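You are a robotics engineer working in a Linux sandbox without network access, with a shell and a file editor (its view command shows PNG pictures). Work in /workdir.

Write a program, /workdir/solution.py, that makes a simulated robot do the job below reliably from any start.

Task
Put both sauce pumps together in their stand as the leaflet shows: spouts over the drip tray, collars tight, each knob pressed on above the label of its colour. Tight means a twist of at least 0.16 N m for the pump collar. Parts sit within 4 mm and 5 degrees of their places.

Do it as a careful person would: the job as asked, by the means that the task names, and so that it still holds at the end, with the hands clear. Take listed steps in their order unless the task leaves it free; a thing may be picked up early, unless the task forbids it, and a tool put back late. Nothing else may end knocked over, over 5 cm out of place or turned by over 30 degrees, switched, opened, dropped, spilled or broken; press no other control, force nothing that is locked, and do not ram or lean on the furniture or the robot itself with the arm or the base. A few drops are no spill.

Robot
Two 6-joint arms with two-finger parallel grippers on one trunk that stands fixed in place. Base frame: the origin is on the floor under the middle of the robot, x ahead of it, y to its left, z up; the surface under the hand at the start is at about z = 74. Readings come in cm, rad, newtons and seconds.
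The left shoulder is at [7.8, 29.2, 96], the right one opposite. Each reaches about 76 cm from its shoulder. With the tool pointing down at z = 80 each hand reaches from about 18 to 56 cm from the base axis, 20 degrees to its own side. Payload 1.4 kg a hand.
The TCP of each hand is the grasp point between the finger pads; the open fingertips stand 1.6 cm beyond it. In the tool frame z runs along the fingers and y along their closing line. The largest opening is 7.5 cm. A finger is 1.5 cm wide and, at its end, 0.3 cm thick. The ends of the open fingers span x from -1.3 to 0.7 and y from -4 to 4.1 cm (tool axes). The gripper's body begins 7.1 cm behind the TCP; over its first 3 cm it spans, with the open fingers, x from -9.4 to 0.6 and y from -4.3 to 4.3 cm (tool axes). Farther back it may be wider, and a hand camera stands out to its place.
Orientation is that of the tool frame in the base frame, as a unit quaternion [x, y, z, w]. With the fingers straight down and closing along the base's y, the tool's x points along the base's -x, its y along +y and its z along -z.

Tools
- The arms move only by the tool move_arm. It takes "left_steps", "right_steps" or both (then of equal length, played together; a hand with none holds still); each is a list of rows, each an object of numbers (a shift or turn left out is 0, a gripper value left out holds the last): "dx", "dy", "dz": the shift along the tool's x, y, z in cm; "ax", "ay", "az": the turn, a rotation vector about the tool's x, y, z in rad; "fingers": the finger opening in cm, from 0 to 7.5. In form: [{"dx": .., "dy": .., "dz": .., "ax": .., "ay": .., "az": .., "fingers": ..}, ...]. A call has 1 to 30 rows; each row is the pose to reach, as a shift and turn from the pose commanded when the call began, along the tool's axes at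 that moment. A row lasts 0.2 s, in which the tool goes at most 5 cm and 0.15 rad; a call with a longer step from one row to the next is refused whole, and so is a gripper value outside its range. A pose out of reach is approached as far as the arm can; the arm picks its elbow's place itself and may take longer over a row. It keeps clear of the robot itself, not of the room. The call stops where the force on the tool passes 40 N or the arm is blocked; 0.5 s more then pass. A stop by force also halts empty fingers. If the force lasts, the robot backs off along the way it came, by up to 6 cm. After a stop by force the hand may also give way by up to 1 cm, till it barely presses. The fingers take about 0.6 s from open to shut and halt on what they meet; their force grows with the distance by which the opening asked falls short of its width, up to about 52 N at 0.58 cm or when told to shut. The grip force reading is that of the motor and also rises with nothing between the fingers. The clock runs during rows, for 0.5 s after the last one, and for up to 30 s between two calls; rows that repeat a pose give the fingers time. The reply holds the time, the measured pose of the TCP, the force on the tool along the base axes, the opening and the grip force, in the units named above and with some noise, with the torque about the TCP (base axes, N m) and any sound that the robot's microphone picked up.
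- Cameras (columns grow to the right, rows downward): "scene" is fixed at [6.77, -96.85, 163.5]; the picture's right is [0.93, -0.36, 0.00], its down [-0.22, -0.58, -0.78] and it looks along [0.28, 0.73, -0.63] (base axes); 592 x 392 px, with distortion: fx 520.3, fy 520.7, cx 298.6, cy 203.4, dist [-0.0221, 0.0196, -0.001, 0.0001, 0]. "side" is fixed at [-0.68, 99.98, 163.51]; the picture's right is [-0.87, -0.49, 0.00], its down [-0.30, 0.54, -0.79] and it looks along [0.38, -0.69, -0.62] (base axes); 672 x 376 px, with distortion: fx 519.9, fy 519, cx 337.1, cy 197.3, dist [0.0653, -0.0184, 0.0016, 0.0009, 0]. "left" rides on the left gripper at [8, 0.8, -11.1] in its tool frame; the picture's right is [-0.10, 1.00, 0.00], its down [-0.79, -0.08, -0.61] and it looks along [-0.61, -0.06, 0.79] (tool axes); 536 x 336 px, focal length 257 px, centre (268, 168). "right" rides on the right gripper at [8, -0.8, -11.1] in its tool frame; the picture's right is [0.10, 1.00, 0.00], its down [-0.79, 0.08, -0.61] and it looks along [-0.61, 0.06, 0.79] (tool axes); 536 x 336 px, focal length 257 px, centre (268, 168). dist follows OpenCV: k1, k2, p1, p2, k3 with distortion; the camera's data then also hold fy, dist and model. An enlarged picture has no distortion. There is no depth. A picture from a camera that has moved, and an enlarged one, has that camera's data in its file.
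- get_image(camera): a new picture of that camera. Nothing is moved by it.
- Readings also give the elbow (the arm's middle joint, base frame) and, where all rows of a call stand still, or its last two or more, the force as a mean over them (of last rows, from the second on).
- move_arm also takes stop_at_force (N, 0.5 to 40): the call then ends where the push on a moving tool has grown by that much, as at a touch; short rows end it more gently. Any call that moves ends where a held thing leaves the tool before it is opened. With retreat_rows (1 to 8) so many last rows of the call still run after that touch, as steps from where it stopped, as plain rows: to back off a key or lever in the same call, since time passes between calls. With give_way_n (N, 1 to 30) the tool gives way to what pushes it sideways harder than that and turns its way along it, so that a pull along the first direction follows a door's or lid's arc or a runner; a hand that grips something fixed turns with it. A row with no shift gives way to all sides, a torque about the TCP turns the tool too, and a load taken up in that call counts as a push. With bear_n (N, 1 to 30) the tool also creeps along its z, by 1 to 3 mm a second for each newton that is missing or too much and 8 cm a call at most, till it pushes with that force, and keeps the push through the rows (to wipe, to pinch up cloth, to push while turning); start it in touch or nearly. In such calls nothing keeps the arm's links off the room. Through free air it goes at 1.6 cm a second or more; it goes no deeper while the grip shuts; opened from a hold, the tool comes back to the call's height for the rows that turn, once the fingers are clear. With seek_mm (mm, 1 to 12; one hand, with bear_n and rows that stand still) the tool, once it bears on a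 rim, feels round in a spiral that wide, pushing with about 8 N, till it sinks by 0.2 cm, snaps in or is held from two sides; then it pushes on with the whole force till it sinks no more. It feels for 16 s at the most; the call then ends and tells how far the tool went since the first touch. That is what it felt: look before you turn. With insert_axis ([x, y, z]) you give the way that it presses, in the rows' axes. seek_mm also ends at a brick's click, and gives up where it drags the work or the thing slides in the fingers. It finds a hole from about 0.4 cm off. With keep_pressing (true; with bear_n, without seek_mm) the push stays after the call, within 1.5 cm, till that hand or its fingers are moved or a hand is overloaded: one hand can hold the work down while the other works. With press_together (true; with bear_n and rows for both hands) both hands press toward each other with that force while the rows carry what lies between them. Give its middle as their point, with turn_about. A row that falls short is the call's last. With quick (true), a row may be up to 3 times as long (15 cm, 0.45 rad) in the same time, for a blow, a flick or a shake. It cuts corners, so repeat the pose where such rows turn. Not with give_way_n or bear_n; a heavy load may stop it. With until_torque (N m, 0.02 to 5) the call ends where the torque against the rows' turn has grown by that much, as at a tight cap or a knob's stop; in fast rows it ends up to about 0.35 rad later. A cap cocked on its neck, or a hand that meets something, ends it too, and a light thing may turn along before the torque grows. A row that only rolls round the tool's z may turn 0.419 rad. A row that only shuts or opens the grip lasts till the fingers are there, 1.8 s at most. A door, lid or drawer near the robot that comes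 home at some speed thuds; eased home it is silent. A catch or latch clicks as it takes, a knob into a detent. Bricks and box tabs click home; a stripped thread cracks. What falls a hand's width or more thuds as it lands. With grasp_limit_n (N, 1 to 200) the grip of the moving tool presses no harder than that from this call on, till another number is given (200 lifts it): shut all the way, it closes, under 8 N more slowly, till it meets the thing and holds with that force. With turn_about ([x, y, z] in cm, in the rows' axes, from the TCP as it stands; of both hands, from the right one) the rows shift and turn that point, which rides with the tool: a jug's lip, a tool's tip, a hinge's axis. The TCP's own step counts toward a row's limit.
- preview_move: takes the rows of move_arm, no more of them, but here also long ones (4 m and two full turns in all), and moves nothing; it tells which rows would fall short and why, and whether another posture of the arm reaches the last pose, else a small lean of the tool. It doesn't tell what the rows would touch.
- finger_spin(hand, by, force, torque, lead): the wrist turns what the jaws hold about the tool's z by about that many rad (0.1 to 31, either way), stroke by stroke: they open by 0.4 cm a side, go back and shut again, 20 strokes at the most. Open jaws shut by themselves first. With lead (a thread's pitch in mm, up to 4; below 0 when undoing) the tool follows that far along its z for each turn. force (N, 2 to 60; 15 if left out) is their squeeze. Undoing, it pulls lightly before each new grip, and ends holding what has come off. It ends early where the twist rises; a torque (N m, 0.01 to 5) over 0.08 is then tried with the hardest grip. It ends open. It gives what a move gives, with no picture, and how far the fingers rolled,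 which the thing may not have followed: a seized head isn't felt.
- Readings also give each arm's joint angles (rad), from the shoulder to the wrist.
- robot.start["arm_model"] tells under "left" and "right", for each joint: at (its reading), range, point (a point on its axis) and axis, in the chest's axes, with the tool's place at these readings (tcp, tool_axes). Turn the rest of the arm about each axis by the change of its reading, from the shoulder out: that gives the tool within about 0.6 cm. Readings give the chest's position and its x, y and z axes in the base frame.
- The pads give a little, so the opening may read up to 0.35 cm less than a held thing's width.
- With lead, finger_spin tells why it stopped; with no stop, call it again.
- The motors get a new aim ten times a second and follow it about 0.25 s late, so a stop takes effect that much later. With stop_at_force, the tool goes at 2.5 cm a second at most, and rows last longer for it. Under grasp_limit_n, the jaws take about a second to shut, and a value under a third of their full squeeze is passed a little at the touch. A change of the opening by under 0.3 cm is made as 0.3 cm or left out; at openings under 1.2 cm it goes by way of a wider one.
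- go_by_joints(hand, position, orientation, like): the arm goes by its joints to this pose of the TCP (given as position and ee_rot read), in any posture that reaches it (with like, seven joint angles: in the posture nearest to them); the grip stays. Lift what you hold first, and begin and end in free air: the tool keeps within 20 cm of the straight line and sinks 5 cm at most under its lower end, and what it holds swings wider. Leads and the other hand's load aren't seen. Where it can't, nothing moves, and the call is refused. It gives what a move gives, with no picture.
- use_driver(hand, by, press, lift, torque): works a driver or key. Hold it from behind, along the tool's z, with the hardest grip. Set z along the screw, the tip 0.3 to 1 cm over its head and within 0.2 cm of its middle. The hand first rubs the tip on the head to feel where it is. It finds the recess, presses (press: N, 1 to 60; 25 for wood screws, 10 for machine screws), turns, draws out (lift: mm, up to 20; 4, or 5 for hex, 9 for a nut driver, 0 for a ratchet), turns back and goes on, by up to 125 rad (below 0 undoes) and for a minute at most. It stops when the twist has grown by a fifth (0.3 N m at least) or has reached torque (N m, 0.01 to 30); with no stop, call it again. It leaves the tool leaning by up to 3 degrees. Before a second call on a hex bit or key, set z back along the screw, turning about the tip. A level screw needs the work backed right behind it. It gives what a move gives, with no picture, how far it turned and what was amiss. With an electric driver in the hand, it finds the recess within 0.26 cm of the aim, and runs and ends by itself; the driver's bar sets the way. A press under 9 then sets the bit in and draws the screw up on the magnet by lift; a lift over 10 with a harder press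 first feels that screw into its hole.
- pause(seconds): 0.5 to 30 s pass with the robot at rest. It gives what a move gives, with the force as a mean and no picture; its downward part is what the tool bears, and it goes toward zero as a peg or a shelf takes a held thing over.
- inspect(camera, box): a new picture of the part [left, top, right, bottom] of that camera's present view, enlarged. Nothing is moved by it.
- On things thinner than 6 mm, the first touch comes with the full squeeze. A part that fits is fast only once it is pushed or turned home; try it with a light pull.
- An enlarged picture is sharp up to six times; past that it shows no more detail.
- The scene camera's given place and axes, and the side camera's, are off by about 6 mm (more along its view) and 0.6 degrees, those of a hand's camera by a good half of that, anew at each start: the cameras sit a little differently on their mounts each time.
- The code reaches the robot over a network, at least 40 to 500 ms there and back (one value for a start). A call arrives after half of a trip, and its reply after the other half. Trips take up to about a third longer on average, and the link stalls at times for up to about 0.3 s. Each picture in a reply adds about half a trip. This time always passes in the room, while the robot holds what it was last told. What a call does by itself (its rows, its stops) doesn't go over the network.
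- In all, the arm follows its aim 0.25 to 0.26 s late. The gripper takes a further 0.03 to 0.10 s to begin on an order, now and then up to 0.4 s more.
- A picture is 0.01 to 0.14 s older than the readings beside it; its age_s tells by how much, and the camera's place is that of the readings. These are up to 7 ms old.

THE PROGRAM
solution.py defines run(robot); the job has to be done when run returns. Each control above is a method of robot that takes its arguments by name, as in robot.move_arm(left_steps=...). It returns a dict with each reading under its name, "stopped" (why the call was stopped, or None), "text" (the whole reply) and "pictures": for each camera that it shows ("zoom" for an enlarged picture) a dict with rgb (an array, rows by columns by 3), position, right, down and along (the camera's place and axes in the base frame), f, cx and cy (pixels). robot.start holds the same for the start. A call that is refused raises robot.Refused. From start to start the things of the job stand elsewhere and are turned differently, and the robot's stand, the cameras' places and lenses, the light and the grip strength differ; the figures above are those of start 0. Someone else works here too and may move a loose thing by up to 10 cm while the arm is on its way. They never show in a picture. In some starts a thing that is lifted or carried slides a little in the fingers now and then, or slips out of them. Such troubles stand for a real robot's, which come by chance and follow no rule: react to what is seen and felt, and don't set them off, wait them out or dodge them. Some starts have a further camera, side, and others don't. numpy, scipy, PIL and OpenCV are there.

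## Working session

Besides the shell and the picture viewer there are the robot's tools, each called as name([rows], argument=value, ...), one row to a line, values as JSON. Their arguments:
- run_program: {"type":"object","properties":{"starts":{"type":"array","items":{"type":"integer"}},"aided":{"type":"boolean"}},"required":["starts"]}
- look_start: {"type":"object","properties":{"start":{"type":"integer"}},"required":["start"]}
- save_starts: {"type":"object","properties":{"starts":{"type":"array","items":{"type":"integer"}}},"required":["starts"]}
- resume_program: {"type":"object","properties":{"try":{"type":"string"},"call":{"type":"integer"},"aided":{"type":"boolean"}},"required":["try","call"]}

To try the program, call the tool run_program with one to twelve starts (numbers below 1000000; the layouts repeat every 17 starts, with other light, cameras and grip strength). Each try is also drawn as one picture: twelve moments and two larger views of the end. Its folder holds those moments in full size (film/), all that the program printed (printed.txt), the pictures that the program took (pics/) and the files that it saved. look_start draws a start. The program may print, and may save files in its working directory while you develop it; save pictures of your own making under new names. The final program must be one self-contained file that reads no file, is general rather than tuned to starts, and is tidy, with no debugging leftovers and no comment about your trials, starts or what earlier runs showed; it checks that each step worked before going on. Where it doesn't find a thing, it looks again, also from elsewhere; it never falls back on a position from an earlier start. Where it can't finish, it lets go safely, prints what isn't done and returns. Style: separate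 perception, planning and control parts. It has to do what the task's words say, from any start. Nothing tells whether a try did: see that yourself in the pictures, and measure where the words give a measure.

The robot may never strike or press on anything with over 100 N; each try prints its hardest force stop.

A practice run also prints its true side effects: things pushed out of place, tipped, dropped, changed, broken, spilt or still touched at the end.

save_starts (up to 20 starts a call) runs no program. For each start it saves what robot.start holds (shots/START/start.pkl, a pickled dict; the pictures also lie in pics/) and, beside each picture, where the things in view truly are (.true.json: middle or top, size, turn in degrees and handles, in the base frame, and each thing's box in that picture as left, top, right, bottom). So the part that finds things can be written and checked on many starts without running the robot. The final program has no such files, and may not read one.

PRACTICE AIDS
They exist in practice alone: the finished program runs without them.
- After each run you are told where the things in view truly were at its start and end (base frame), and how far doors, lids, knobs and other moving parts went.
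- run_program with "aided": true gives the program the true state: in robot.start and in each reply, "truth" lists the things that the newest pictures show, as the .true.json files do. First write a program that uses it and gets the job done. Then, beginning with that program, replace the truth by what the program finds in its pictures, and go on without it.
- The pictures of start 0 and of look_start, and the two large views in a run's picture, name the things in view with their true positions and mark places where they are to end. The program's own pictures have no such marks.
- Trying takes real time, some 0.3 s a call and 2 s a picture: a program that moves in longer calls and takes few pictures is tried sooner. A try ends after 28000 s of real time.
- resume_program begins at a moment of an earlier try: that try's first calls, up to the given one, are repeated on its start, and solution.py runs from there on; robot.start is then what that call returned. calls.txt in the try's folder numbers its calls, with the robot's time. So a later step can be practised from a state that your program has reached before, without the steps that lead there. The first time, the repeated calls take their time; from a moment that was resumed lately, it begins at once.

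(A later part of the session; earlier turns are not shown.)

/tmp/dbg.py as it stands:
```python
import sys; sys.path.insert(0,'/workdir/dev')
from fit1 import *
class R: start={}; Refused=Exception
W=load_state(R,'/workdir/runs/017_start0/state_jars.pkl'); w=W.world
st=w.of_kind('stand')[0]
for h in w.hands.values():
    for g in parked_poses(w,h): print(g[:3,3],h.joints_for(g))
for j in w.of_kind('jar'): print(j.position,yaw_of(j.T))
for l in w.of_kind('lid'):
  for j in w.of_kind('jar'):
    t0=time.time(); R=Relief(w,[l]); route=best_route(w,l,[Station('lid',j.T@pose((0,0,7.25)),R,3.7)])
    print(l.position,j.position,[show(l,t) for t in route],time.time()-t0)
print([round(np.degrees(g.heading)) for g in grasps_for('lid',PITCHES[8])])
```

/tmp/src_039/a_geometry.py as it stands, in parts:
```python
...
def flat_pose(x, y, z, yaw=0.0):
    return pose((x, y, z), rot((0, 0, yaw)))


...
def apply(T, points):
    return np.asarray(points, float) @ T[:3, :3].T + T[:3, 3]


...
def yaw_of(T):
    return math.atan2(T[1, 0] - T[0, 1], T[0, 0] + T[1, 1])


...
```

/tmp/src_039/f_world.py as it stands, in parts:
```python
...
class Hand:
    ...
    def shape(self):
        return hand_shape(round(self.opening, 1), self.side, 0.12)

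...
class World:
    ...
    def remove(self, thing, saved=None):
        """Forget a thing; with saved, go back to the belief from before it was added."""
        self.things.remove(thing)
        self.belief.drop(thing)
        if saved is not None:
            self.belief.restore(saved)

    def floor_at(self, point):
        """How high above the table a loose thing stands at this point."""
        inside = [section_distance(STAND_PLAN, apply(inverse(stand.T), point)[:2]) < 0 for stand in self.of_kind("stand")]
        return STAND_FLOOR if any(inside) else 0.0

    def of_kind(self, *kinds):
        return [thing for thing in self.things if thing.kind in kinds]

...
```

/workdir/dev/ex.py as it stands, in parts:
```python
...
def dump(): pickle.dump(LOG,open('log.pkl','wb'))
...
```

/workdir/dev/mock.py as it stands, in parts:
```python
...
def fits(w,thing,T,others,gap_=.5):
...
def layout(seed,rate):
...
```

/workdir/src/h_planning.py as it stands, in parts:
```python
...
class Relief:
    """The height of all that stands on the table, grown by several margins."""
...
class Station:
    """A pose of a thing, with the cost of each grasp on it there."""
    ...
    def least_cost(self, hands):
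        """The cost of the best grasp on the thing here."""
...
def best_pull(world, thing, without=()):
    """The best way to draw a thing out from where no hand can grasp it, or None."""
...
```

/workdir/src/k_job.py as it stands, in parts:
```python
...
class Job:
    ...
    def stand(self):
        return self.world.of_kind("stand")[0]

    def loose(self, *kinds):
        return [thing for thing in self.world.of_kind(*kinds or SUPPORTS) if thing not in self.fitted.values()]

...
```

run_program(starts=[122,123,124,125,126,127,128,129,130,131,132,133], aided=true)

```text
start 122: the program ran to its end; ended at 1661 s after 902 calls; force stops 0; side effects: none; picture: runs/043_start122/film.png
truly, at the start (base frame, cm): sauce jar middle [52.1, 19.7, 78.0], turned 19.0 degrees; pump lid middle [63.0, 34.9, 76.8], turned -79.0 degrees; pump barrel middle [26.5, 27.2, 79.0], turned 37.0 degrees; pump plunger middle [35.5, 31.2, 81.1], turned -90.0 degrees; sauce jar middle [57.4, -17.5, 78.0], turned -67.0 degrees; pump lid middle [51.8, -32.5, 76.8], turned -110.0 degrees; pump barrel middle [53.2, -0.9, 79.4], turned 124.0 degrees; pump plunger middle [35.5, 20.2, 81.1], turned -90.0 degrees; drip tray middle [35.6, -13.3, 74.9], turned 103.0 degrees; pump collar middle [44.9, -19.6, 75.4], turned -168.0 degrees; red pump knob middle [38.8, -28.4, 75.5], turned 175.0 degrees; pump collar middle [25.1, -16.3, 75.4], turned 123.0 degrees; yellow pump knob middle [29.0, -34.7, 75.5], turned -84.0 degrees; herb dip pot middle [44.5, 47.5, 75.1], turned -80.0 degrees
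truly, at the end (base frame, cm): sauce jar middle [51.4, 6.8, 78.4], turned -92.0 degrees; pump lid middle [49.6, 6.7, 84.5], turned -90.0 degrees; pump barrel middle [52.7, 6.8, 80.6], turned 81.0 degrees; pump plunger middle [52.7, 6.7, 82.9], turned -119.0 degrees; sauce jar middle [51.5, -3.8, 78.4], turned -92.0 degrees; pump lid middle [49.5, -3.7, 84.5], turned -90.0 degrees; pump barrel middle [52.7, -3.7, 80.6], turned 124.0 degrees; pump plunger middle [52.7, -3.7, 82.9], turned -120.0 degrees; drip tray middle [42.7, 1.6, 75.3], turned 90.0 degrees; pump collar middle [52.6, -3.7, 84.8], turned -148.0 degrees; red pump knob middle [52.7, 6.7, 89.9], turned -104.0 degrees; pump collar middle [52.6, 6.7, 84.8], turned 164.0 degrees; yellow pump knob middle [52.7, -3.7, 89.9], turned -114.0 degrees; herb dip pot middle [44.5, 47.5, 75.1], turned -80.0 degrees; pizza box lid flap middle [41.5, 58.9, 74.1], turned to 0.0 degrees (shut 90.0, open 0.0); chilli dip pot middle [55.5, 47.5, 75.1], turned -105.0 degrees
truly, parts that move: pizza box lid flap turns from 90 (shut) to 0 (open) degrees: 0 at the start, 0 to 0 on the way, 0 at the end
275 TROUBLE the arm was stopped on its way 
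DONE 902 979 80

start 123: the program ran to its end; ended at 1830 s after 883 calls; force stops 0; side effects: none; picture: runs/043_start123/film.png
truly, at the start (base frame, cm): sauce jar middle [65.5, 18.2, 78.0], turned -6.0 degrees; pump lid middle [63.8, 33.2, 76.8], turned -81.0 degrees; pump barrel middle [44.8, 51.2, 79.0], turned -70.0 degrees; pump plunger middle [45.5, 31.2, 81.1], turned -90.0 degrees; sauce jar middle [61.1, -15.4, 78.0], turned 97.0 degrees; pump lid middle [75.8, -24.8, 76.8], turned -17.0 degrees; pump barrel middle [37.4, 21.6, 79.0], turned -131.0 degrees; pump plunger middle [45.5, 20.2, 81.1], turned -90.0 degrees; drip tray middle [43.0, 0.5, 74.9], turned 96.0 degrees; pump collar middle [36.9, -18.2, 75.4], turned 72.0 degrees; red pump knob middle [55.7, -25.5, 75.5], turned -54.0 degrees; pump collar middle [47.8, -25.3, 75.4], turned -8.0 degrees; yellow pump knob middle [36.1, -25.5, 75.5], turned 85.0 degrees; pizza box right lid wing middle [40.9, 69.7, 74.1], turned to 0.0 degrees (shut 90.0, open 0.0); herb dip pot middle [54.5, 47.5, 75.1], turned -80.0 degrees; pizza box lid flap middle [51.5, 58.9, 74.1], turned to 0.0 degrees (shut 90.0, open 0.0)
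truly, at the end (base frame, cm): sauce jar middle [61.5, 6.8, 78.4], turned -92.0 degrees; pump lid middle [59.7, 6.7, 84.5], turned -90.0 degrees; pump barrel middle [62.8, 6.7, 80.6], turned -129.0 degrees; pump plunger middle [62.7, 6.6, 82.9], turned -111.0 degrees; sauce jar middle [61.5, -3.8, 78.4], turned 88.0 degrees; pump lid middle [59.5, -3.8, 84.5], turned -90.0 degrees; pump barrel middle [62.7, -3.8, 80.6], turned -172.0 degrees; pump plunger middle [62.7, -3.8, 82.9], turned -109.0 degrees; drip tray middle [52.5, 1.5, 75.3], turned 90.0 degrees; pump collar middle [62.8, 6.7, 84.8], turned 112.0 degrees; red pump knob middle [62.7, 6.6, 89.9], turned 5.0 degrees; pump collar middle [62.6, -3.8, 84.8], turned -9.0 degrees; yellow pump knob middle [62.7, -3.8, 89.9], turned 175.0 degrees; herb dip pot middle [54.5, 47.5, 75.1], turned -80.0 degrees; pizza box lid flap middle [51.5, 58.9, 74.1], turned to 0.0 degrees (shut 90.0, open 0.0); pizza box right lid wing middle [40.9, 69.7, 74.1], turned to 0.0 degrees (shut 90.0, open 0.0)
truly, parts that move: pizza box right lid wing turns from 90 (shut) to 0 (open) degrees: 0 at the start, 0 to 0 on the way, 0 at the end; pizza box lid flap turns from 90 (shut) to 0 (open) degrees: 0 at the start, 0 to 0 on the way, 0 at the end
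DONE 883 1062 93

start 124: the program ran to its end; ended at 1750 s after 918 calls; force stops 0; side effects: none; picture: runs/043_start124/film.png
truly, at the start (base frame, cm): sauce jar middle [62.3, 16.5, 78.0], turned 85.0 degrees; pump lid middle [54.0, 33.1, 76.8], turned -32.0 degrees; pump barrel middle [32.1, 27.3, 79.0], turned 165.0 degrees; pump plunger middle [40.5, 31.2, 81.1], turned -90.0 degrees; sauce jar middle [54.1, -19.2, 78.0], turned -94.0 degrees; pump lid middle [62.1, -32.3, 76.8], turned -91.0 degrees; pump barrel middle [34.0, 33.0, 79.0], turned 175.0 degrees; pump plunger middle [40.5, 20.2, 81.1], turned -90.0 degrees; drip tray middle [40.7, -11.5, 74.9], turned -75.0 degrees; pump collar middle [44.5, -30.6, 75.4], turned 33.0 degrees; red pump knob middle [31.9, -31.1, 75.5], turned -86.0 degrees; pump collar middle [31.3, -16.5, 75.4], turned -6.0 degrees; yellow pump knob middle [33.1, 7.6, 75.5], turned 88.0 degrees; herb dip pot middle [49.5, 47.5, 75.1], turned -80.0 degrees; chilli dip pot middle [60.5, 47.5, 75.1], turned -105.0 degrees; pizza box lid flap middle [46.5, 58.9, 74.1], turned to 0.0 degrees (shut 90.0, open 0.0)
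truly, at the end (base frame, cm): sauce jar middle [56.4, 6.8, 78.4], turned 89.0 degrees; pump lid middle [54.6, 6.8, 84.5], turned -90.0 degrees; pump barrel middle [57.6, -3.9, 80.6], turned 100.0 degrees; pump plunger middle [57.6, 6.9, 82.9], turned -123.0 degrees; sauce jar middle [56.5, -3.8, 78.4], turned -92.0 degrees; pump lid middle [54.6, -3.9, 84.5], turned -90.0 degrees; pump barrel middle [57.7, 6.9, 80.6], turned -175.0 degrees; pump plunger middle [57.6, -3.9, 82.9], turned -121.0 degrees; drip tray middle [47.3, 1.6, 75.3], turned -90.0 degrees; pump collar middle [57.6, -3.9, 84.8], turned 25.0 degrees; red pump knob middle [57.6, 6.9, 89.9], turned -105.0 degrees; pump collar middle [57.7, 6.8, 84.8], turned 25.0 degrees; yellow pump knob middle [57.6, -3.9, 89.9], turned 60.0 degrees; herb dip pot middle [49.5, 47.5, 75.1], turned -80.0 degrees; pizza box lid flap middle [46.5, 58.9, 74.1], turned to 0.0 degrees (shut 90.0, open 0.0); chilli dip pot middle [60.5, 47.5, 75.1], turned -105.0 degrees
truly, parts that move: pizza box lid flap turns from 90 (shut) to 0 (open) degrees: 0 at the start, 0 to 0 on the way, 0 at the end
DONE 918 1014 79

start 125: the program ran to its end; ended at 2173 s after 908 calls; force stops 0; side effects: none; picture: runs/043_start125/film.png
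truly, at the start (base frame, cm): sauce jar middle [63.0, 6.9, 78.0], turned -59.0 degrees; pump lid middle [59.4, 22.0, 76.8], turned 89.0 degrees; pump barrel middle [46.9, -7.7, 79.0], turned 0.0 degrees; pump plunger middle [45.5, 16.2, 81.1], turned -90.0 degrees; sauce jar middle [62.1, -32.7, 78.0], turned -12.0 degrees; pump lid middle [79.6, -46.9, 76.8], turned 44.0 degrees; pump barrel middle [45.5, 31.2, 79.0], turned -56.0 degrees; pump plunger middle [45.5, 5.2, 81.1], turned -90.0 degrees; drip tray middle [38.8, -12.1, 74.9], turned -102.0 degrees; pump collar middle [49.0, -44.7, 75.4], turned -27.0 degrees; red pump knob middle [47.4, -34.3, 75.5], turned 99.0 degrees; pump collar middle [37.2, -36.2, 75.4], turned 68.0 degrees; yellow pump knob middle [48.1, -26.8, 75.5], turned 162.0 degrees; herb dip pot middle [54.5, 32.5, 75.1], turned -80.0 degrees
truly, at the end (base frame, cm): sauce jar middle [61.4, -8.2, 78.4], turned -92.0 degrees; pump lid middle [59.5, -8.2, 84.5], turned -90.0 degrees; pump barrel middle [62.6, -18.8, 80.6], turned -17.0 degrees; pump plunger middle [62.6, -8.3, 82.9], turned -120.0 degrees; sauce jar middle [61.5, -18.8, 78.4], turned 88.0 degrees; pump lid middle [59.5, -18.8, 84.5], turned -90.0 degrees; pump barrel middle [62.6, -8.3, 80.6], turned -115.0 degrees; pump plunger middle [62.6, -18.8, 82.9], turned -126.0 degrees; drip tray middle [52.5, -13.6, 75.3], turned -90.0 degrees; pump collar middle [62.6, -18.8, 84.8], turned -3.0 degrees; red pump knob middle [62.6, -8.3, 89.9], turned 128.0 degrees; pump collar middle [62.6, -8.2, 84.8], turned 153.0 degrees; yellow pump knob middle [62.6, -18.8, 89.9], turned 146.0 degrees; pizza box right lid wing middle [40.9, 54.7, 74.1], turned to 0.0 degrees (shut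 90.0, open 0.0); herb dip pot middle [54.5, 32.5, 75.1], turned -80.0 degrees; pizza box lid flap middle [51.5, 43.9, 74.1], turned to 0.0 degrees (shut 90.0, open 0.0)
truly, parts that move: pizza box right lid wing turns from 90 (shut) to 0 (open) degrees: 0 at the start, 0 to 0 on the way, 0 at the end; pizza box lid flap turns from 90 (shut) to 0 (open) degrees: 0 at the start, 0 to 0 on the way, 0 at the end
361 TROUBLE the arm was stopped on its way 
394 TROUBLE the arm was stopped on its way 
DONE 908 1190 121

start 126: the program ran to its end; ended at 1978 s after 958 calls; force stops 0; side effects: none; picture: runs/043_start126/film.png
truly, at the start (base frame, cm): sauce jar middle [61.5, 20.7, 78.0], turned 69.0 degrees; pump lid middle [70.9, 36.5, 76.8], turned 87.0 degrees; pump barrel middle [52.1, 37.3, 79.0], turned -26.0 degrees; pump plunger middle [45.5, 31.2, 81.1], turned -90.0 degrees; sauce jar middle [59.6, -17.1, 78.0], turned 164.0 degrees; pump lid middle [59.8, -32.4, 76.8], turned -105.0 degrees; pump barrel middle [52.7, 30.7, 79.0], turned 172.0 degrees; pump plunger middle [45.5, 20.2, 81.1], turned -90.0 degrees; drip tray middle [39.7, 3.5, 74.9], turned -82.0 degrees; pump collar middle [49.0, -19.9, 75.4], turned -129.0 degrees; red pump knob middle [38.6, -36.3, 75.5], turned -161.0 degrees; pump collar middle [37.9, -17.8, 75.4], turned 7.0 degrees; yellow pump knob middle [45.4, -28.6, 75.5], turned -73.0 degrees; pizza box right lid wing middle [40.9, 69.7, 74.1], turned to 0.0 degrees (shut 90.0, open 0.0); herb dip pot middle [54.5, 47.5, 75.1], turned -80.0 degrees; pizza box lid flap middle [51.5, 58.9, 74.1], turned to 0.0 degrees (shut 90.0, open 0.0)
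truly, at the end (base frame, cm): sauce jar middle [61.5, 6.8, 78.4], turned 88.0 degrees; pump lid middle [59.7, 6.8, 84.5], turned -90.0 degrees; pump barrel middle [62.8, 6.9, 80.6], turned -20.0 degrees; pump plunger middle [62.8, 6.8, 82.9], turned -107.0 degrees; sauce jar middle [61.5, -3.8, 78.4], turned 88.0 degrees; pump lid middle [59.7, -3.7, 84.5], turned -90.0 degrees; pump barrel middle [62.8, -3.8, 80.6], turned -121.0 degrees; pump plunger middle [62.7, -3.7, 82.9], turned -119.0 degrees; drip tray middle [52.6, 1.6, 75.3], turned -90.0 degrees; pump collar middle [62.7, -3.7, 84.8], turned -118.0 degrees; red pump knob middle [62.8, 6.8, 89.9], turned -89.0 degrees; pump collar middle [62.8, 6.8, 84.8], turned 48.0 degrees; yellow pump knob middle [62.7, -3.7, 89.9], turned -53.0 degrees; herb dip pot middle [54.5, 47.5, 75.1], turned -80.0 degrees; pizza box lid flap middle [51.5, 58.9, 74.1], turned to 0.0 degrees (shut 90.0, open 0.0)
truly, parts that move: pizza box right lid wing turns from 90 (shut) to 0 (open) degrees: 0 at the start, 0 to 0 on the way, 0 at the end; pizza box lid flap turns from 90 (shut) to 0 (open) degrees: 0 at the start, 0 to 0 on the way, 0 at the end
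DONE 958 1137 103

start 127: the program ran to its end; ended at 1535 s after 776 calls; force stops 0; side effects: none; picture: runs/043_start127/film.png
truly, at the start (base frame, cm): sauce jar middle [55.2, 19.0, 78.0], turned 162.0 degrees; pump lid middle [55.9, 33.8, 76.8], turned -85.0 degrees; pump barrel middle [40.6, 48.2, 79.0], turned 7.0 degrees; pump plunger middle [40.5, 31.2, 81.1], turned -90.0 degrees; sauce jar middle [60.1, -16.7, 78.0], turned 40.0 degrees; pump lid middle [55.3, -31.3, 76.8], turned -87.0 degrees; pump barrel middle [31.1, 21.8, 79.0], turned 127.0 degrees; pump plunger middle [40.5, 20.2, 81.1], turned -90.0 degrees; drip tray middle [35.0, -12.3, 74.9], turned -91.0 degrees; pump collar middle [47.1, -14.0, 75.4], turned 54.0 degrees; red pump knob middle [40.5, -35.2, 75.5], turned 90.0 degrees; pump collar middle [33.4, -36.2, 75.4], turned 9.0 degrees; yellow pump knob middle [43.1, -21.9, 75.5], turned 91.0 degrees; pizza box right lid wing middle [35.9, 69.7, 74.1], turned to 0.0 degrees (shut 90.0, open 0.0); pizza box lid flap middle [46.5, 58.9, 74.1], turned to 0.0 degrees (shut 90.0, open 0.0); herb dip pot middle [49.5, 47.5, 75.1], turned -80.0 degrees
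truly, at the end (base frame, cm): sauce jar middle [56.4, 6.7, 78.4], turned 88.0 degrees; pump lid middle [54.5, 6.8, 84.5], turned -90.0 degrees; pump barrel middle [57.5, 6.8, 80.6], turned -48.0 degrees; pump plunger middle [57.5, 6.7, 82.9], turned -108.0 degrees; sauce jar middle [56.5, -3.8, 78.4], turned 88.0 degrees; pump lid middle [54.7, -3.8, 84.5], turned -90.0 degrees; pump barrel middle [57.7, -3.7, 80.6], turned 87.0 degrees; pump plunger middle [57.7, -3.7, 82.9], turned -109.0 degrees; drip tray middle [47.5, 1.5, 75.3], turned -90.0 degrees; pump collar middle [57.6, 6.8, 84.8], turned 74.0 degrees; red pump knob middle [57.5, 6.7, 89.9], turned 179.0 degrees; pump collar middle [57.7, -3.8, 84.8], turned -10.0 degrees; yellow pump knob middle [57.7, -3.7, 89.9], turned 101.0 degrees; herb dip pot middle [49.5, 47.5, 75.1], turned -80.0 degrees; pizza box lid flap middle [46.5, 58.9, 74.1], turned to 0.0 degrees (shut 90.0, open 0.0); chilli dip pot middle [60.5, 47.5, 75.1], turned -105.0 degrees
truly, parts that move: pizza box right lid wing turns from 90 (shut) to 0 (open) degrees: 0 at the start, 0 to 0 on the way, 0 at the end; pizza box lid flap turns from 90 (shut) to 0 (open) degrees: 0 at the start, 0 to 0 on the way, 0 at the end
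DONE 776 884 66

start 128: the program ran to its end; ended at 2165 s after 949 calls; force stops 0; side effects: none; picture: runs/043_start128/film.png
truly, at the start (base frame, cm): sauce jar middle [51.8, 19.5, 78.0], turned 86.0 degrees; pump lid middle [54.4, 35.3, 76.8], turned -72.0 degrees; pump barrel middle [32.0, 47.0, 79.0], turned 94.0 degrees; pump plunger middle [40.5, 31.2, 81.1], turned -90.0 degrees; sauce jar middle [58.4, -16.5, 78.0], turned -93.0 degrees; pump lid middle [62.8, -29.8, 76.8], turned -90.0 degrees; pump barrel middle [75.3, 34.2, 79.0], turned 15.0 degrees; pump plunger middle [40.5, 20.2, 81.1], turned -90.0 degrees; drip tray middle [35.8, 3.4, 74.9], turned 86.0 degrees; pump collar middle [44.6, -17.0, 75.4], turned 81.0 degrees; red pump knob middle [39.9, -24.0, 75.5], turned -111.0 degrees; pump collar middle [47.2, -29.1, 75.4], turned -55.0 degrees; yellow pump knob middle [33.8, -11.6, 75.5], turned 170.0 degrees; herb dip pot middle [49.5, 47.5, 75.1], turned -80.0 degrees; chilli dip pot middle [60.5, 47.5, 75.1], turned -105.0 degrees; pizza box lid flap middle [46.5, 58.9, 74.1], turned to 0.0 degrees (shut 90.0, open 0.0)
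truly, at the end (base frame, cm): sauce jar middle [56.5, 6.8, 78.4], turned 88.0 degrees; pump lid middle [54.6, 6.8, 84.5], turned -90.0 degrees; pump barrel middle [57.6, 6.8, 80.6], turned 5.0 degrees; pump plunger middle [57.7, 6.9, 82.9], turned -111.0 degrees; sauce jar middle [56.4, -3.8, 78.4], turned -91.0 degrees; pump lid middle [54.6, -3.8, 84.5], turned -90.0 degrees; pump barrel middle [57.6, -3.9, 80.6], turned 4.0 degrees; pump plunger middle [57.6, -3.8, 82.9], turned -120.0 degrees; drip tray middle [47.6, 1.4, 75.3], turned 90.0 degrees; pump collar middle [57.7, 6.8, 84.8], turned 111.0 degrees; red pump knob middle [57.7, 6.9, 89.9], turned -122.0 degrees; pump collar middle [57.7, -3.8, 84.8], turned -15.0 degrees; yellow pump knob middle [57.6, -3.8, 89.9], turned 120.0 degrees; herb dip pot middle [49.5, 47.5, 75.1], turned -80.0 degrees; pizza box lid flap middle [46.5, 58.9, 74.1], turned to 0.0 degrees (shut 90.0, open 0.0); chilli dip pot middle [60.5, 47.5, 75.1], turned -105.0 degrees
truly, parts that move: pizza box lid flap turns from 90 (shut) to 0 (open) degrees: 0 at the start, 0 to 0 on the way, 0 at the end; pizza box right lid wing turns from 90 (shut) to 0 (open) degrees: 0 at the start, 0 to 0 on the way, 0 at the end
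DONE 949 1140 86

start 129: the program ran to its end; ended at 2128 s after 900 calls; force stops 0; side effects: none; picture: runs/043_start129/film.png
truly, at the start (base frame, cm): sauce jar middle [56.2, 23.2, 78.0], turned 171.0 degrees; pump lid middle [79.3, 39.1, 76.8], turned 80.0 degrees; pump barrel middle [38.5, 20.8, 79.0], turned 112.0 degrees; pump plunger middle [45.5, 36.2, 81.1], turned -90.0 degrees; sauce jar middle [63.3, -11.3, 78.0], turned -179.0 degrees; pump lid middle [69.4, -30.6, 76.8], turned 32.0 degrees; pump barrel middle [38.7, 48.9, 79.0], turned 119.0 degrees; pump plunger middle [45.5, 25.2, 81.1], turned -90.0 degrees; drip tray middle [41.4, 5.2, 74.9], turned -86.0 degrees; pump collar middle [48.6, -9.8, 75.4], turned 59.0 degrees; red pump knob middle [35.7, -9.1, 75.5], turned 157.0 degrees; pump collar middle [46.6, -18.8, 75.4], turned 103.0 degrees; yellow pump knob middle [36.9, -20.0, 75.5], turned -6.0 degrees; herb dip pot middle [54.5, 52.5, 75.1], turned -80.0 degrees
truly, at the end (base frame, cm): sauce jar middle [61.5, 11.8, 78.4], turned 88.0 degrees; pump lid middle [59.6, 11.8, 84.5], turned -90.0 degrees; pump barrel middle [62.7, 1.1, 80.6], turned 71.0 degrees; pump plunger middle [62.8, 11.8, 82.9], turned -121.0 degrees; sauce jar middle [61.5, 1.2, 78.4], turned -92.0 degrees; pump lid middle [59.6, 1.1, 84.5], turned -90.0 degrees; pump barrel middle [62.7, 11.9, 80.6], turned 73.0 degrees; pump plunger middle [62.8, 1.1, 82.9], turned -110.0 degrees; drip tray middle [52.6, 6.6, 75.3], turned -90.0 degrees; pump collar middle [62.7, 11.8, 84.8], turned 98.0 degrees; red pump knob middle [62.8, 11.8, 89.9], turned -173.0 degrees; pump collar middle [62.7, 1.1, 84.8], turned 113.0 degrees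; yellow pump knob middle [62.8, 1.1, 89.9], turned 25.0 degrees; herb dip pot middle [54.5, 52.5, 75.1], turned -80.0 degrees
truly, parts that move: pizza box lid flap turns from 90 (shut) to 0 (open) degrees: 0 at the start, 0 to 0 on the way, 0 at the end; pizza box right lid wing turns from 90 (shut) to 0 (open) degrees: 0 at the start, 0 to 0 on the way, 0 at the end
DONE 900 1147 85

start 130: the program ran to its end; ended at 2260 s after 1034 calls; force stops 0; side effects: none; picture: runs/043_start130/film.png
truly, at the start (base frame, cm): sauce jar middle [63.9, 9.0, 78.0], turned 80.0 degrees; pump lid middle [59.0, 20.7, 76.8], turned -90.0 degrees; pump barrel middle [51.9, 8.1, 79.0], turned -91.0 degrees; pump plunger middle [45.5, 21.2, 81.1], turned -90.0 degrees; sauce jar middle [63.4, -27.3, 78.0], turned 47.0 degrees; pump lid middle [57.0, -45.5, 76.8], turned 53.0 degrees; pump barrel middle [37.7, 21.8, 79.0], turned 63.0 degrees; pump plunger middle [45.5, 10.2, 81.1], turned -90.0 degrees; drip tray middle [36.7, -13.4, 74.9], turned 94.0 degrees; pump collar middle [33.1, -30.7, 75.4], turned 116.0 degrees; red pump knob middle [47.8, -30.3, 75.5], turned -119.0 degrees; pump collar middle [43.4, -40.7, 75.4], turned 128.0 degrees; yellow pump knob middle [45.6, -11.3, 75.5], turned 71.0 degrees; pizza box right lid wing middle [40.9, 59.7, 74.1], turned to 0.0 degrees (shut 90.0, open 0.0); pizza box lid flap middle [51.5, 48.9, 74.1], turned to 0.0 degrees (shut 90.0, open 0.0); pizza box right back ear middle [40.0, 71.6, 74.1], turned to 0.0 degrees (shut 90.0, open 0.0)
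truly, at the end (base frame, cm): sauce jar middle [61.5, -3.2, 78.4], turned 88.0 degrees; pump lid middle [59.7, -3.3, 84.5], turned -90.0 degrees; pump barrel middle [62.7, -13.9, 80.6], turned -146.0 degrees; pump plunger middle [62.8, -3.2, 82.9], turned -106.0 degrees; sauce jar middle [61.5, -13.8, 78.4], turned 88.0 degrees; pump lid middle [59.7, -13.8, 84.5], turned -90.0 degrees; pump barrel middle [62.8, -3.3, 80.6], turned 16.0 degrees; pump plunger middle [62.7, -13.9, 82.9], turned -130.0 degrees; drip tray middle [52.3, -8.5, 75.3], turned 90.0 degrees; pump collar middle [62.8, -3.3, 84.8], turned 75.0 degrees; red pump knob middle [62.8, -3.2, 89.9], turned -99.0 degrees; pump collar middle [62.7, -13.8, 84.8], turned 136.0 degrees; yellow pump knob middle [62.7, -13.9, 89.9], turned 62.0 degrees; herb dip pot middle [54.5, 37.5, 75.1], turned -80.0 degrees; pizza box lid flap middle [51.5, 48.9, 74.1], turned to 0.0 degrees (shut 90.0, open 0.0); pizza box right lid wing middle [40.9, 59.7, 74.1], turned to 0.0 degrees (shut 90.0, open 0.0)
truly, parts that move: pizza box right lid wing turns from 90 (shut) to 0 (open) degrees: 0 at the start, 0 to 0 on the way, 0 at the end; pizza box lid flap turns from 90 (shut) to 0 (open) degrees: 0 at the start, 0 to 0 on the way, 0 at the end; pizza box right back ear turns from 90 (shut) to 0 (open) degrees: 0 at the start, 0 to 0 on the way, 0 at the end
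737 TROUBLE the fingers missed the collar 
745 TROUBLE the collar is not where it was 
DONE 1034 1233 114

start 131: the program ran to its end; ended at 1819 s after 847 calls; force stops 0; side effects: none; picture: runs/043_start131/film.png
truly, at the start (base frame, cm): sauce jar middle [67.3, 12.8, 78.0], turned -106.0 degrees; pump lid middle [67.4, 29.0, 76.8], turned -71.0 degrees; pump barrel middle [54.0, 12.9, 79.0], turned -15.0 degrees; pump plunger middle [45.5, 26.2, 81.1], turned -90.0 degrees; sauce jar middle [68.6, -22.3, 78.0], turned 178.0 degrees; pump lid middle [61.9, -36.0, 76.8], turned -94.0 degrees; pump barrel middle [37.9, 23.0, 79.0], turned 103.0 degrees; pump plunger middle [45.5, 15.2, 81.1], turned -90.0 degrees; drip tray middle [41.1, -10.9, 74.9], turned 89.0 degrees; pump collar middle [56.3, -24.0, 75.4], turned -158.0 degrees; red pump knob middle [36.2, -34.8, 75.5], turned 135.0 degrees; pump collar middle [46.0, -26.8, 75.4], turned 23.0 degrees; yellow pump knob middle [47.3, -35.8, 75.5], turned -103.0 degrees; pizza box right lid wing middle [40.9, 64.7, 74.1], turned to 0.0 degrees (shut 90.0, open 0.0); pizza box lid flap middle [51.5, 53.9, 74.1], turned to 0.0 degrees (shut 90.0, open 0.0); herb dip pot middle [54.5, 42.5, 75.1], turned -80.0 degrees
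truly, at the end (base frame, cm): sauce jar middle [61.5, 1.8, 78.4], turned -92.0 degrees; pump lid middle [59.5, 1.8, 84.5], turned -90.0 degrees; pump barrel middle [62.6, -8.8, 80.6], turned -48.0 degrees; pump plunger middle [62.5, 1.8, 82.9], turned -110.0 degrees; sauce jar middle [61.5, -8.8, 78.4], turned -92.0 degrees; pump lid middle [59.5, -8.8, 84.5], turned -90.0 degrees; pump barrel middle [62.6, 1.8, 80.6], turned 59.0 degrees; pump plunger middle [62.6, -8.8, 82.9], turned -119.0 degrees; drip tray middle [52.6, -3.6, 75.3], turned 89.0 degrees; pump collar middle [62.6, 1.8, 84.8], turned -139.0 degrees; red pump knob middle [62.5, 1.8, 89.9], turned 114.0 degrees; pump collar middle [62.6, -8.8, 84.8], turned 33.0 degrees; yellow pump knob middle [62.6, -8.8, 89.9], turned -73.0 degrees; herb dip pot middle [54.5, 42.5, 75.1], turned -80.0 degrees; pizza box lid flap middle [51.5, 53.9, 74.1], turned to 0.0 degrees (shut 90.0, open 0.0); pizza box right lid wing middle [40.9, 64.7, 74.1], turned to 0.0 degrees (shut 90.0, open 0.0)
truly, parts that move: pizza box right lid wing turns from 90 (shut) to 0 (open) degrees: 0 at the start, 0 to 0 on the way, 0 at the end; pizza box lid flap turns from 90 (shut) to 0 (open) degrees: 0 at the start, 0 to 0 on the way, 0 at the end
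DONE 847 1000 70

start 132: the program ran to its end; ended at 1824 s after 1024 calls; force stops 0; side effects: none; picture: runs/043_start132/film.png
truly, at the start (base frame, cm): sauce jar middle [50.5, 28.2, 78.0], turned 3.0 degrees; pump lid middle [67.2, 34.3, 76.8], turned 19.0 degrees; pump barrel middle [36.6, 41.3, 79.0], turned 23.0 degrees; pump plunger middle [40.5, 36.2, 81.1], turned -90.0 degrees; sauce jar middle [58.3, -11.9, 78.0], turned -177.0 degrees; pump lid middle [57.7, -27.6, 76.8], turned -87.0 degrees; pump barrel middle [32.2, 20.9, 79.0], turned -38.0 degrees; pump plunger middle [40.5, 25.2, 81.1], turned -90.0 degrees; drip tray middle [37.2, 2.7, 74.9], turned 77.0 degrees; pump collar middle [35.9, -16.6, 75.4], turned 124.0 degrees; red pump knob middle [44.5, -20.6, 75.5], turned 88.0 degrees; pump collar middle [65.9, -2.1, 75.4], turned 90.0 degrees; yellow pump knob middle [31.1, -28.4, 75.5], turned 116.0 degrees; herb dip pot middle [49.5, 52.5, 75.1], turned -80.0 degrees; pizza box right lid wing middle [35.9, 74.7, 74.1], turned to 0.0 degrees (shut 90.0, open 0.0); pizza box lid flap middle [46.5, 63.9, 74.1], turned to 0.0 degrees (shut 90.0, open 0.0)
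truly, at the end (base frame, cm): sauce jar middle [56.6, 11.8, 78.4], turned -92.0 degrees; pump lid middle [54.6, 11.8, 84.5], turned -90.0 degrees; pump barrel middle [57.7, 11.9, 80.6], turned -20.0 degrees; pump plunger middle [57.7, 11.9, 82.9], turned -121.0 degrees; sauce jar middle [56.4, 1.2, 78.4], turned -92.0 degrees; pump lid middle [54.6, 1.2, 84.5], turned -90.0 degrees; pump barrel middle [57.7, 1.2, 80.6], turned -6.0 degrees; pump plunger middle [57.6, 1.2, 82.9], turned -95.0 degrees; drip tray middle [47.6, 6.6, 75.3], turned 90.0 degrees; pump collar middle [57.7, 1.2, 84.8], turned 172.0 degrees; red pump knob middle [57.7, 11.9, 89.9], turned 120.0 degrees; pump collar middle [57.7, 11.8, 84.8], turned 92.0 degrees; yellow pump knob middle [57.6, 1.2, 89.9], turned 77.0 degrees; herb dip pot middle [49.5, 52.5, 75.1], turned -80.0 degrees; pizza box lid flap middle [46.5, 63.9, 74.1], turned to 0.0 degrees (shut 90.0, open 0.0); chilli dip pot middle [60.5, 52.5, 75.1], turned -105.0 degrees
truly, parts that move: pizza box right lid wing turns from 90 (shut) to 0 (open) degrees: 0 at the start, 0 to 0 on the way, 0 at the end; pizza box lid flap turns from 90 (shut) to 0 (open) degrees: 0 at the start, 0 to 0 on the way, 0 at the end
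118 TROUBLE the arm was stopped on its way 
DONE 1024 1149 130

start 133: the program ran to its end; ended at 1703 s after 855 calls; force stops 0; side effects: none; picture: runs/043_start133/film.png
truly, at the start (base frame, cm): sauce jar middle [60.9, 10.0, 78.0], turned -9.0 degrees; pump lid middle [64.7, 22.9, 76.8], turned -91.0 degrees; pump barrel middle [52.9, 24.7, 79.0], turned -43.0 degrees; pump plunger middle [45.5, 21.2, 81.1], turned -90.0 degrees; sauce jar middle [60.7, -25.7, 78.0], turned -87.0 degrees; pump lid middle [66.7, -42.7, 76.8], turned 3.0 degrees; pump barrel middle [51.2, 10.2, 79.0], turned 37.0 degrees; pump plunger middle [45.5, 10.2, 81.1], turned -90.0 degrees; drip tray middle [37.2, -5.6, 74.9], turned 71.0 degrees; pump collar middle [40.2, -20.4, 75.4], turned 24.0 degrees; red pump knob middle [47.8, -19.1, 75.5], turned 29.0 degrees; pump collar middle [46.0, -31.5, 75.4], turned -143.0 degrees; yellow pump knob middle [56.0, -41.7, 75.5], turned -106.0 degrees; pizza box right lid wing middle [40.9, 59.7, 74.1], turned to 0.0 degrees (shut 90.0, open 0.0); pizza box lid flap middle [51.5, 48.9, 74.1], turned to 0.0 degrees (shut 90.0, open 0.0); herb dip pot middle [54.5, 37.5, 75.1], turned -80.0 degrees
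truly, at the end (base frame, cm): sauce jar middle [61.5, -3.2, 78.4], turned -92.0 degrees; pump lid middle [59.5, -3.2, 84.5], turned -90.0 degrees; pump barrel middle [62.6, -3.2, 80.6], turned -6.0 degrees; pump plunger middle [62.7, -3.1, 82.9], turned -118.0 degrees; sauce jar middle [61.5, -13.8, 78.4], turned -92.0 degrees; pump lid middle [59.5, -13.7, 84.5], turned -90.0 degrees; pump barrel middle [62.6, -13.7, 80.6], turned -36.0 degrees; pump plunger middle [62.6, -13.7, 82.9], turned -120.0 degrees; drip tray middle [52.6, -8.5, 75.3], turned 90.0 degrees; pump collar middle [62.6, -3.2, 84.8], turned -5.0 degrees; red pump knob middle [62.7, -3.1, 89.9], turned 38.0 degrees; pump collar middle [62.6, -13.7, 84.8], turned -123.0 degrees; yellow pump knob middle [62.6, -13.7, 89.9], turned -77.0 degrees; herb dip pot middle [54.5, 37.5, 75.1], turned -80.0 degrees; pizza box lid flap middle [51.5, 48.9, 74.1], turned to 0.0 degrees (shut 90.0, open 0.0); pizza box right lid wing middle [40.9, 59.7, 74.1], turned to 0.0 degrees (shut 90.0, open 0.0)
truly, parts that move: pizza box right lid wing turns from 90 (shut) to 0 (open) degrees: 0 at the start, 0 to 0 on the way, 0 at the end; pizza box lid flap turns from 90 (shut) to 0 (open) degrees: 0 at the start, 0 to 0 on the way, 0 at the end
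DONE 855 1006 87
```

```bash
cd /workdir; for s in 122:275 125:361 125:394 132:118; do d=runs/043_start${s%:*}; echo "== $s"; grep -B7 -m2 "\[${s#*:}\] TROUBLE" $d/log.txt | cut -c1-330 | tail -8; done
```

```text
== 122:275
[272]      v112 scrilesi s0.91 u2.2  jar92/63/97 stan92/95/98
[272]      v113 scrilesi s0.83 u1.4  lid82/81/91/77
[272]      truth lid [ 0.02 -0.   -0.02] tilt 0 0
[272]    released [-0.06  0.    0.05] [-0.05  0.   -0.05]
[272] SAVED lid-1
[272] MOVE barrel [26. 27. 74.] 0 tilt 0 cost 2.8 left p 34 h 60 -10 to [52.  7. 76.] 0 t313
[274] SHORT [('left hand out of reach, approached as far as the arm can', "row 14 (row 14: the arm would meet the robot's body; short by 0.6 cm and 0.122 rad)")]
[275] TROUBLE the arm was stopped on its way 
== 125:361
[354]      v139 scrile s0.94 u1.6  rack94/92/96 plun93 plun98/92
[354]      v140 scrile s0.80 u1.1  barr82/75/82
[354]      truth barrel [-0.08 -0.08 -0.05] tilt 0 0
[355]      v141 sc s0.86 u0.4  rack88 knob87 knob82 coll83 coll83
[359]      v142 le s0.83 u1.5  barr83
[360]    closed 3.29 [0.8]
[361] STOP stopped in row 6 (left hand): the held thing left the tool; the commanded pose is now the measured one
[361] TROUBLE the arm was stopped on its way 
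== 125:394
[387]      v161 scrile s0.92 u1.8  rack94/91/85 plun93 plun95/92
[387]      v162 scrile s0.80 u0.9  barr82/80/77
[387]      truth barrel [-0.14 -0.08 -0.04] tilt 0 0
[388]      v163 sc s0.86 u0.3  rack87 knob84 knob83 coll84 coll83
[391]      v164 le s0.81 u1.9  barr81
[393]    closed 3.27 [2.6, 0.7]
[394] STOP stopped in row 6 (left hand): the held thing left the tool; the commanded pose is now the measured one
[394] TROUBLE the arm was stopped on its way 
== 132:118
[107]      v71 scrilesi s0.89 u2.7  stan95/95/97/89 lid90 knob94 rack90 jar56
[107]      v72 scrilesi s0.78 u1.5  tray78/76/87/70
[107]      truth tray [-0.03 -0.04  0.  ] tilt 0 0
[109]      v73 scsi s0.78 u1.5  rack83/88 jar69/67 jar76/74 lid72/74 lid82/54
[113]      v74 le s0.87 u2.0  tray87
[117]    closed 0.29 [1.3, 1.5, 1.3, 0.7]
[118] STOP stopped in row 6 (left hand): the held thing left the tool; the commanded pose is now the measured one
[118] TROUBLE the arm was stopped on its way 
```

```bash
cd /workdir && grep -B14 -A14 "\[737\] TROUBLE" runs/043_start130/log.txt | cut -c1-260; sed -n 1,200p dev/dbg.py | grep -n "class Counted" -A28 | cut -c1-220
```

```text
[702]    astray 0.12 -5.1 [ 0.02 -0.11  0.  ]
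[710]      v217 scrilesi s0.84 u1.8  coll66/58/80/93 lid88/74/92/85 jar94/86/89/88 stan79/91/92
[714]    centred [4.2, 2.4, 1.5, 1.1, 0.7]
[719]      v218 scrilesi s0.83 u2.2  coll66/74/74 lid87/75/94/88 jar78/77/75/67 stan80/94/93
[719]    astray 0.09 -0.1 [ 0.05 -0.07  0.  ]
[724]      v219 scrilesi s0.85 u5.0  coll75/55/90/76 lid85/91/95/87 jar89/79/79 stan82/95/97
[724] SAVED collar1
[724] MOVE collar [ 43. -41.  74.] 0 tilt 0 cost 2.8 right p 46 h -20 21 to [ 63. -14.  84.] -29 t900
[729]      v220 scrilesi s0.92 u1.0  knob89/96 knob93
[729]      v221 scrilesi s0.83 u1.2  coll83/86/88/64
[729]      truth collar [-0.    0.05  0.04] tilt 0 0
[731]      v222 scsi s0.90 u0.3  knob90 knob90 rack88/95 stan91/89
[736]      v223 ri s0.19 u1.6 REJ coll19
[737]    closed 0.0 [0.7]
[737] TROUBLE the fingers missed the collar 
[740] MOVE collar [ 43. -40.  74.] 0 tilt 0 cost 4.4 right p 42 h -20 21 to [ 63. -14.  84.] -29 t911
[745]      v224 scrilesi s0.93 u0.5  knob90/96 knob94
[745]      v225 scrilesi s0.08 u0.5 REJ coll4/9/13/3
[745]      v226 scrilesi s0.10 u1.0 REJ coll4/9/17/14
[745]      v227 scrilesi s0.16 u2.5 REJ coll13/10/26/19
[745]      truth collar [0.   0.05 0.04] tilt 0 0
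[745] TROUBLE the collar is not where it was 
[750]      v228 sc s0.83 u0.6  stan77 jar95 lid66 knob88 knob90
[754]      v229 scrilesi s0.29 u2.4 REJ coll31/32/23/27
[754]      v230 scrilesi s0.33 u2.8  coll30/41/41/23
[754]      v231 scrilesi s0.37 u1.2  coll27/50/48/29
[754]    no    collar [ 63.4 -13.7  82.8] tilt 2 1.00 0.33 0.00
[757]      v232 sclesi s0.46 u4.6  coll72/44/23
[757]      v233 sclesi s0.66 u1.0  coll71/64/61
71:class Counted:
72-    def __init__(s,robot,n=0): s._r=robot; s.n=n; s.start=robot.start; s.Refused=robot.Refused; s.truth=robot.start.get('truth'); s.told=n; R[0]=s
73-    def __getattr__(s,name):
74-        f=getattr(s._r,name)
75-        def g(**k):
76-            r=f(**k); s.n+=1
77-            if r.get('truth'): s.truth=[x for x in (s.truth or ()) if s.n-s.told<2 and not any(x['name']==y['name'] and np.linalg.norm(np.subtract(x['centre'],y['centre']))<1.5 for y in r['truth'])]+r['truth']; s.told
78-            if r.get('heard'): P('HEARD',r['heard'])
79-            if any('out of reach' in k for k in r): P('SHORT',[(k,r[k]) for k in r if 'out of reach' in k])
80-            if r.get('stopped'): P('STOP',r['stopped'][:150])
81-            return r
82-        return g
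83-def draw_ground(w,name='ground.png'):
84-    Rf=Relief(w); h=np.clip((Rf.layers[0]-74)*9,0,255).astype(np.uint8); im=cv2.applyColorMap(h,cv2.COLORMAP_JET); im[(h==0)&~Rf.table]=0
85-    cv2.imwrite(name,im[::-1,::-1])
86-def checkpoint(job,name):
87-    w=job.world; r=w.robot; w.robot=None; c=job.carry; job.carry=None
88-    if name=='explored': draw_ground(w)
89-    for a in job.worker.arms.values(): a.reply={k:v for k,v in a.reply.items() if k not in('pictures','truth')}
90-    for t in w.things+list(job.finder.strays): t.shape=None
91-    pickle.dump((job,r.n),open(f'state_{r.n:04d}_{name}.pkl','wb')); w.robot=r; job.carry=c
92-    for t in w.things+list(job.finder.strays): t.shape=SHAPES[t.kind]
93-    P('SAVED',name)
94-    if name in STOP: raise SystemExit
95-STOP=set()
96-Job.checkpoint=checkpoint
97-def load(robot,path):
98-    job,n=pickle.load(open(path,'rb')); job.failed=[]; job.finder.__dict__.setdefault('strays',{}); job.finder.__dict__.setdefault('merits',{}); job.worker.__dict__.setdefault('snapped',set()); job.world.robot=Counted
99-    for t in job.world.things+list(job.finder.strays): t.shape=SHAPES[t.kind]
```

```bash
cd /workdir; cat > dev/cover.py <<'EOF'
"""where on the table can a lone thing not be got at?  usage: cover.py N kinds..."""
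import sys; sys.path[:0]=['/workdir/dev']
from mock import *
def one(a):
    kind,seed=a; job,_=layout(seed,-1); w=job.world; rng=np.random.default_rng(seed+1000); stand=job.stand
    t=w.of_kind(kind)[0]
    for o in job.loose():
        if o is not t and o.kind!='plunger': w.things.remove(o)
    out=[]
    for k in range(6):
        for n in range(500):
            p=np.array([rng.uniform(-30,21),rng.uniform(-45,51),0]); T=flat_pose(*(stand.position+p)[:2],TABLE,rng.uniform(-3.15,3.15)); T[2,3]+=w.floor_at(T[:3,3])
            m=apply(T,t.shape.middle); r=min(np.hypot(m[0]-7.8,m[1]-y) for y in(29.2,-29.2))
            if 24<m[0] and r<75 and fits(w,t,T,w.things,.6): break
        t.value=T; relief=Relief(w,[t])
        c=Station(kind,T,relief).least_cost(w.hands.values()); how='g'
        if not math.isfinite(c): how='p' if best_pull(w,t) else 'X'
        out.append((kind,how,seed,k,T[:2,3].round(1),p[:2].round(1),round(r),round(np.degrees(yaw_of(T))),T))
    return out
if __name__=='__main__':
    import multiprocessing as mp
    with mp.Pool(2) as pool: out=sum(pool.map(one,[(k,s) for k in sys.argv[2:] for s in range(int(sys.argv[1]))],1),[])
    pickle.dump(out,open('/tmp/cover.pkl','wb'))
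    for k in sys.argv[2:]:
        a=[x for x in out if x[0]==k]; print(k,len(a),{h:sum(x[1]==h for x in a) for h in 'gpX'})
        print('   ','; '.join(f'{x[4]} rel{x[5]} r{x[6]} y{x[7]}' for x in sorted(a,key=lambda x:x[6]) if x[1]=='X'))
EOF
time timeout 560 python3 dev/cover.py 34 lid barrel collar knob jar tray | cut -c1-2500
```

```text
lid 204 {'g': 195, 'p': 9, 'X': 0}
    
barrel 204 {'g': 200, 'p': 0, 'X': 4}
    [70.5 36.4] rel[19.2 29.8] r63 y93; [79.4 20.4] rel[18.1 24. ] r72 y72; [82.3 33.1] rel[20.5 26.6] r75 y111; [ 79.7 -49.1] rel[ 17.8 -35.7] r75 y71
collar 204 {'g': 188, 'p': 7, 'X': 9}
    [ 77.9 -29.5] rel[ 16.3 -31. ] r70 y87; [74.7 52.2] rel[13.  45.7] r71 y35; [73.9 56.3] rel[12.2 49.7] r71 y91; [76.4 46.3] rel[15.2 50. ] r71 y172; [78.6 25. ] rel[16.8 33.8] r71 y171; [79.4 20.4] rel[18.1 24. ] r72 y72; [ 79.4 -36. ] rel[ 18.5 -26.9] r72 y98; [82.3 33.1] rel[20.5 26.6] r75 y111; [ 79.7 -49.1] rel[ 17.8 -35.7] r75 y71
knob 204 {'g': 188, 'p': 0, 'X': 16}
    [53.6  3.3] rel[-3.3 -3. ] r53 y179; [ 59.7 -11. ] rel[-1.3  2.8] r55 y-170; [58.  -3.2] rel[-3.6 -4.6] r57 y84; [58.9 -0.4] rel[ 8.3 -7.4] r59 y135; [68.  14.2] rel[ 6.4 12.7] r62 y-51; [66.5  0.4] rel[ 9.9 -6.2] r65 y-47; [72.5 12.3] rel[11.5  5.7] r67 y64; [ 76.4 -21. ] rel[ 14.8 -22.5] r69 y179; [76.5 43. ] rel[20.1 36.5] r70 y89; [74.7 52.2] rel[13.  45.7] r71 y35; [73.9 56.3] rel[12.2 49.7] r71 y91; [76.4 46.3] rel[15.2 50. ] r71 y172; [78.6 25. ] rel[16.8 33.8] r71 y171; [79.4 20.4] rel[18.1 24. ] r72 y72; [82.3 33.1] rel[20.5 26.6] r75 y111; [ 79.7 -49.1] rel[ 17.8 -35.7] r75 y71
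jar 204 {'g': 199, 'p': 0, 'X': 5}
    [75.5 22.7] rel[14.4 36.5] r68 y49; [76.5 43. ] rel[20.1 36.5] r70 y89; [76.3 44.4] rel[19.3 38.1] r70 y66; [ 77.9 -29.5] rel[ 16.3 -31. ] r70 y87; [ 79.7 -49.1] rel[ 17.8 -35.7] r75 y71
tray 204 {'g': 153, 'p': 0, 'X': 51}
    [56.7 30.6] rel[-5.  24.1] r49 y29; [59.3 35.5] rel[ 8.1 34. ] r52 y-84; [ 60.1 -27.2] rel[ -1.8 -13.8] r52 y-89; [62.  27.1] rel[ 5.7 25.3] r54 y-106; [ 63.  -23.7] rel[  6.6 -25.4] r56 y118; [63.6 32.7] rel[ 7.8 31.2] r56 y96; [60.6 -8.5] rel[  3.9 -15. ] r57 y96; [65.5 29.1] rel[ 4.1 32.4] r58 y123; [64.6 18.1] rel[ 3.7 27.2] r58 y81; [65.3 28.2] rel[ 9.4 26.8] r58 y66; [ 65.  -18.4] rel[  3.1 -24.8] r58 y-54; [67.  28.7] rel[ 6.1 37.8] r59 y-40; [64.8 44.3] rel[ 8.2 37.8] r59 y87; [66.  39.2] rel[ 4.4 37.7] r59 y120; [ 68.8 -25.7] rel[ 12.6 -27.3] r61 y-114; [ 67.3 -14.1] rel[  6.2 -20.6] r61 y-50; [ 68.5 -23.2] rel[ 12.3 -24.6] r61 y74; [ 68.5 -36.4] rel[  7.  -33.1] r61 y75; [67.8 15.2] rel[11.3  8.7] r62 y171; [70.2 33.9] rel[14.  32.3] r63 y-91; [ 70.2 -36. ] rel[ 13.8 -37.7] r63 y-108; [69.2 44.4] rel[12.9 42.7] r63 y-50; [ 68.1 -46.9] rel[  6.3 -38. ] r63 y78; [69.9 39.3] rel[ 9.  32.7] r63 y-102; [67.3 50. ] rel[10.7 43.4] r63 y147; [68.7 46.4] rel[12.5 44.8] r63 y142; [68.6 48.8] rel[11.9 42.4] r64 y110; [ 72.  -32.6] rel[ 10.6 -34.7] r64 y71; [69.  52.1] rel[17.7 45.5] r65 y128; [71.5 42.1] rel[20.6 41. ] r65 y-18; [72.3 24.6] rel[11.  28.2] r65 y61; [ 73.6 -30. ] rel[ 12.  -31.4] r66 y-142; [71.2 49.2] rel[19.9 42.7] r66 y179; [70.7 51.3] rel[14.1 44.8] r67 y152; [73.9 41.6] rel[17.6 40.2] r67 y173; [75.5 22.7] rel[14.4 36.5] r68 y49; [75.7 32.9] rel[18.8 26.6] r68 y-70; [74.1 43. ] rel[17.9 41.4] r68 y-119; [74.2 45.2] rel[12.2 38.8] r68 y152; [76.1 36.5] rel[20.3 35.1] r69 y-49; [ 76.4 -21. ]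 rel[ 14.8 -22.5] r69 y179; [ 78.2 -27.6] rel[ 17.1 -34.1] r70 y-28; [76.5 43. ] rel[20.1 36.5] r70 y89; [76.3 44.4] rel[19.3 38.1] r70 y66; [77.7 29.3] rel[16.4 33. ] r70 y79; [ 77.9 -29.5] rel[ 16.3 -31. ] r70 y87; [ 77.4 -26.1] rel[ 15.8 -27.6] r70 y163; [76.4 46.3] rel[15.2 50. ] r71 y172; [78.6 25. ] rel[16.8 33.8] r71 y171; [ 79.4 -36. ] rel[ 18.5 -26.9] r72 y98; [ 79.7 -49.1] rel[ 17.8 -35.7] r75 y71
real	3m23.200s
user	6m25.208s
sys	0m0.950s
```

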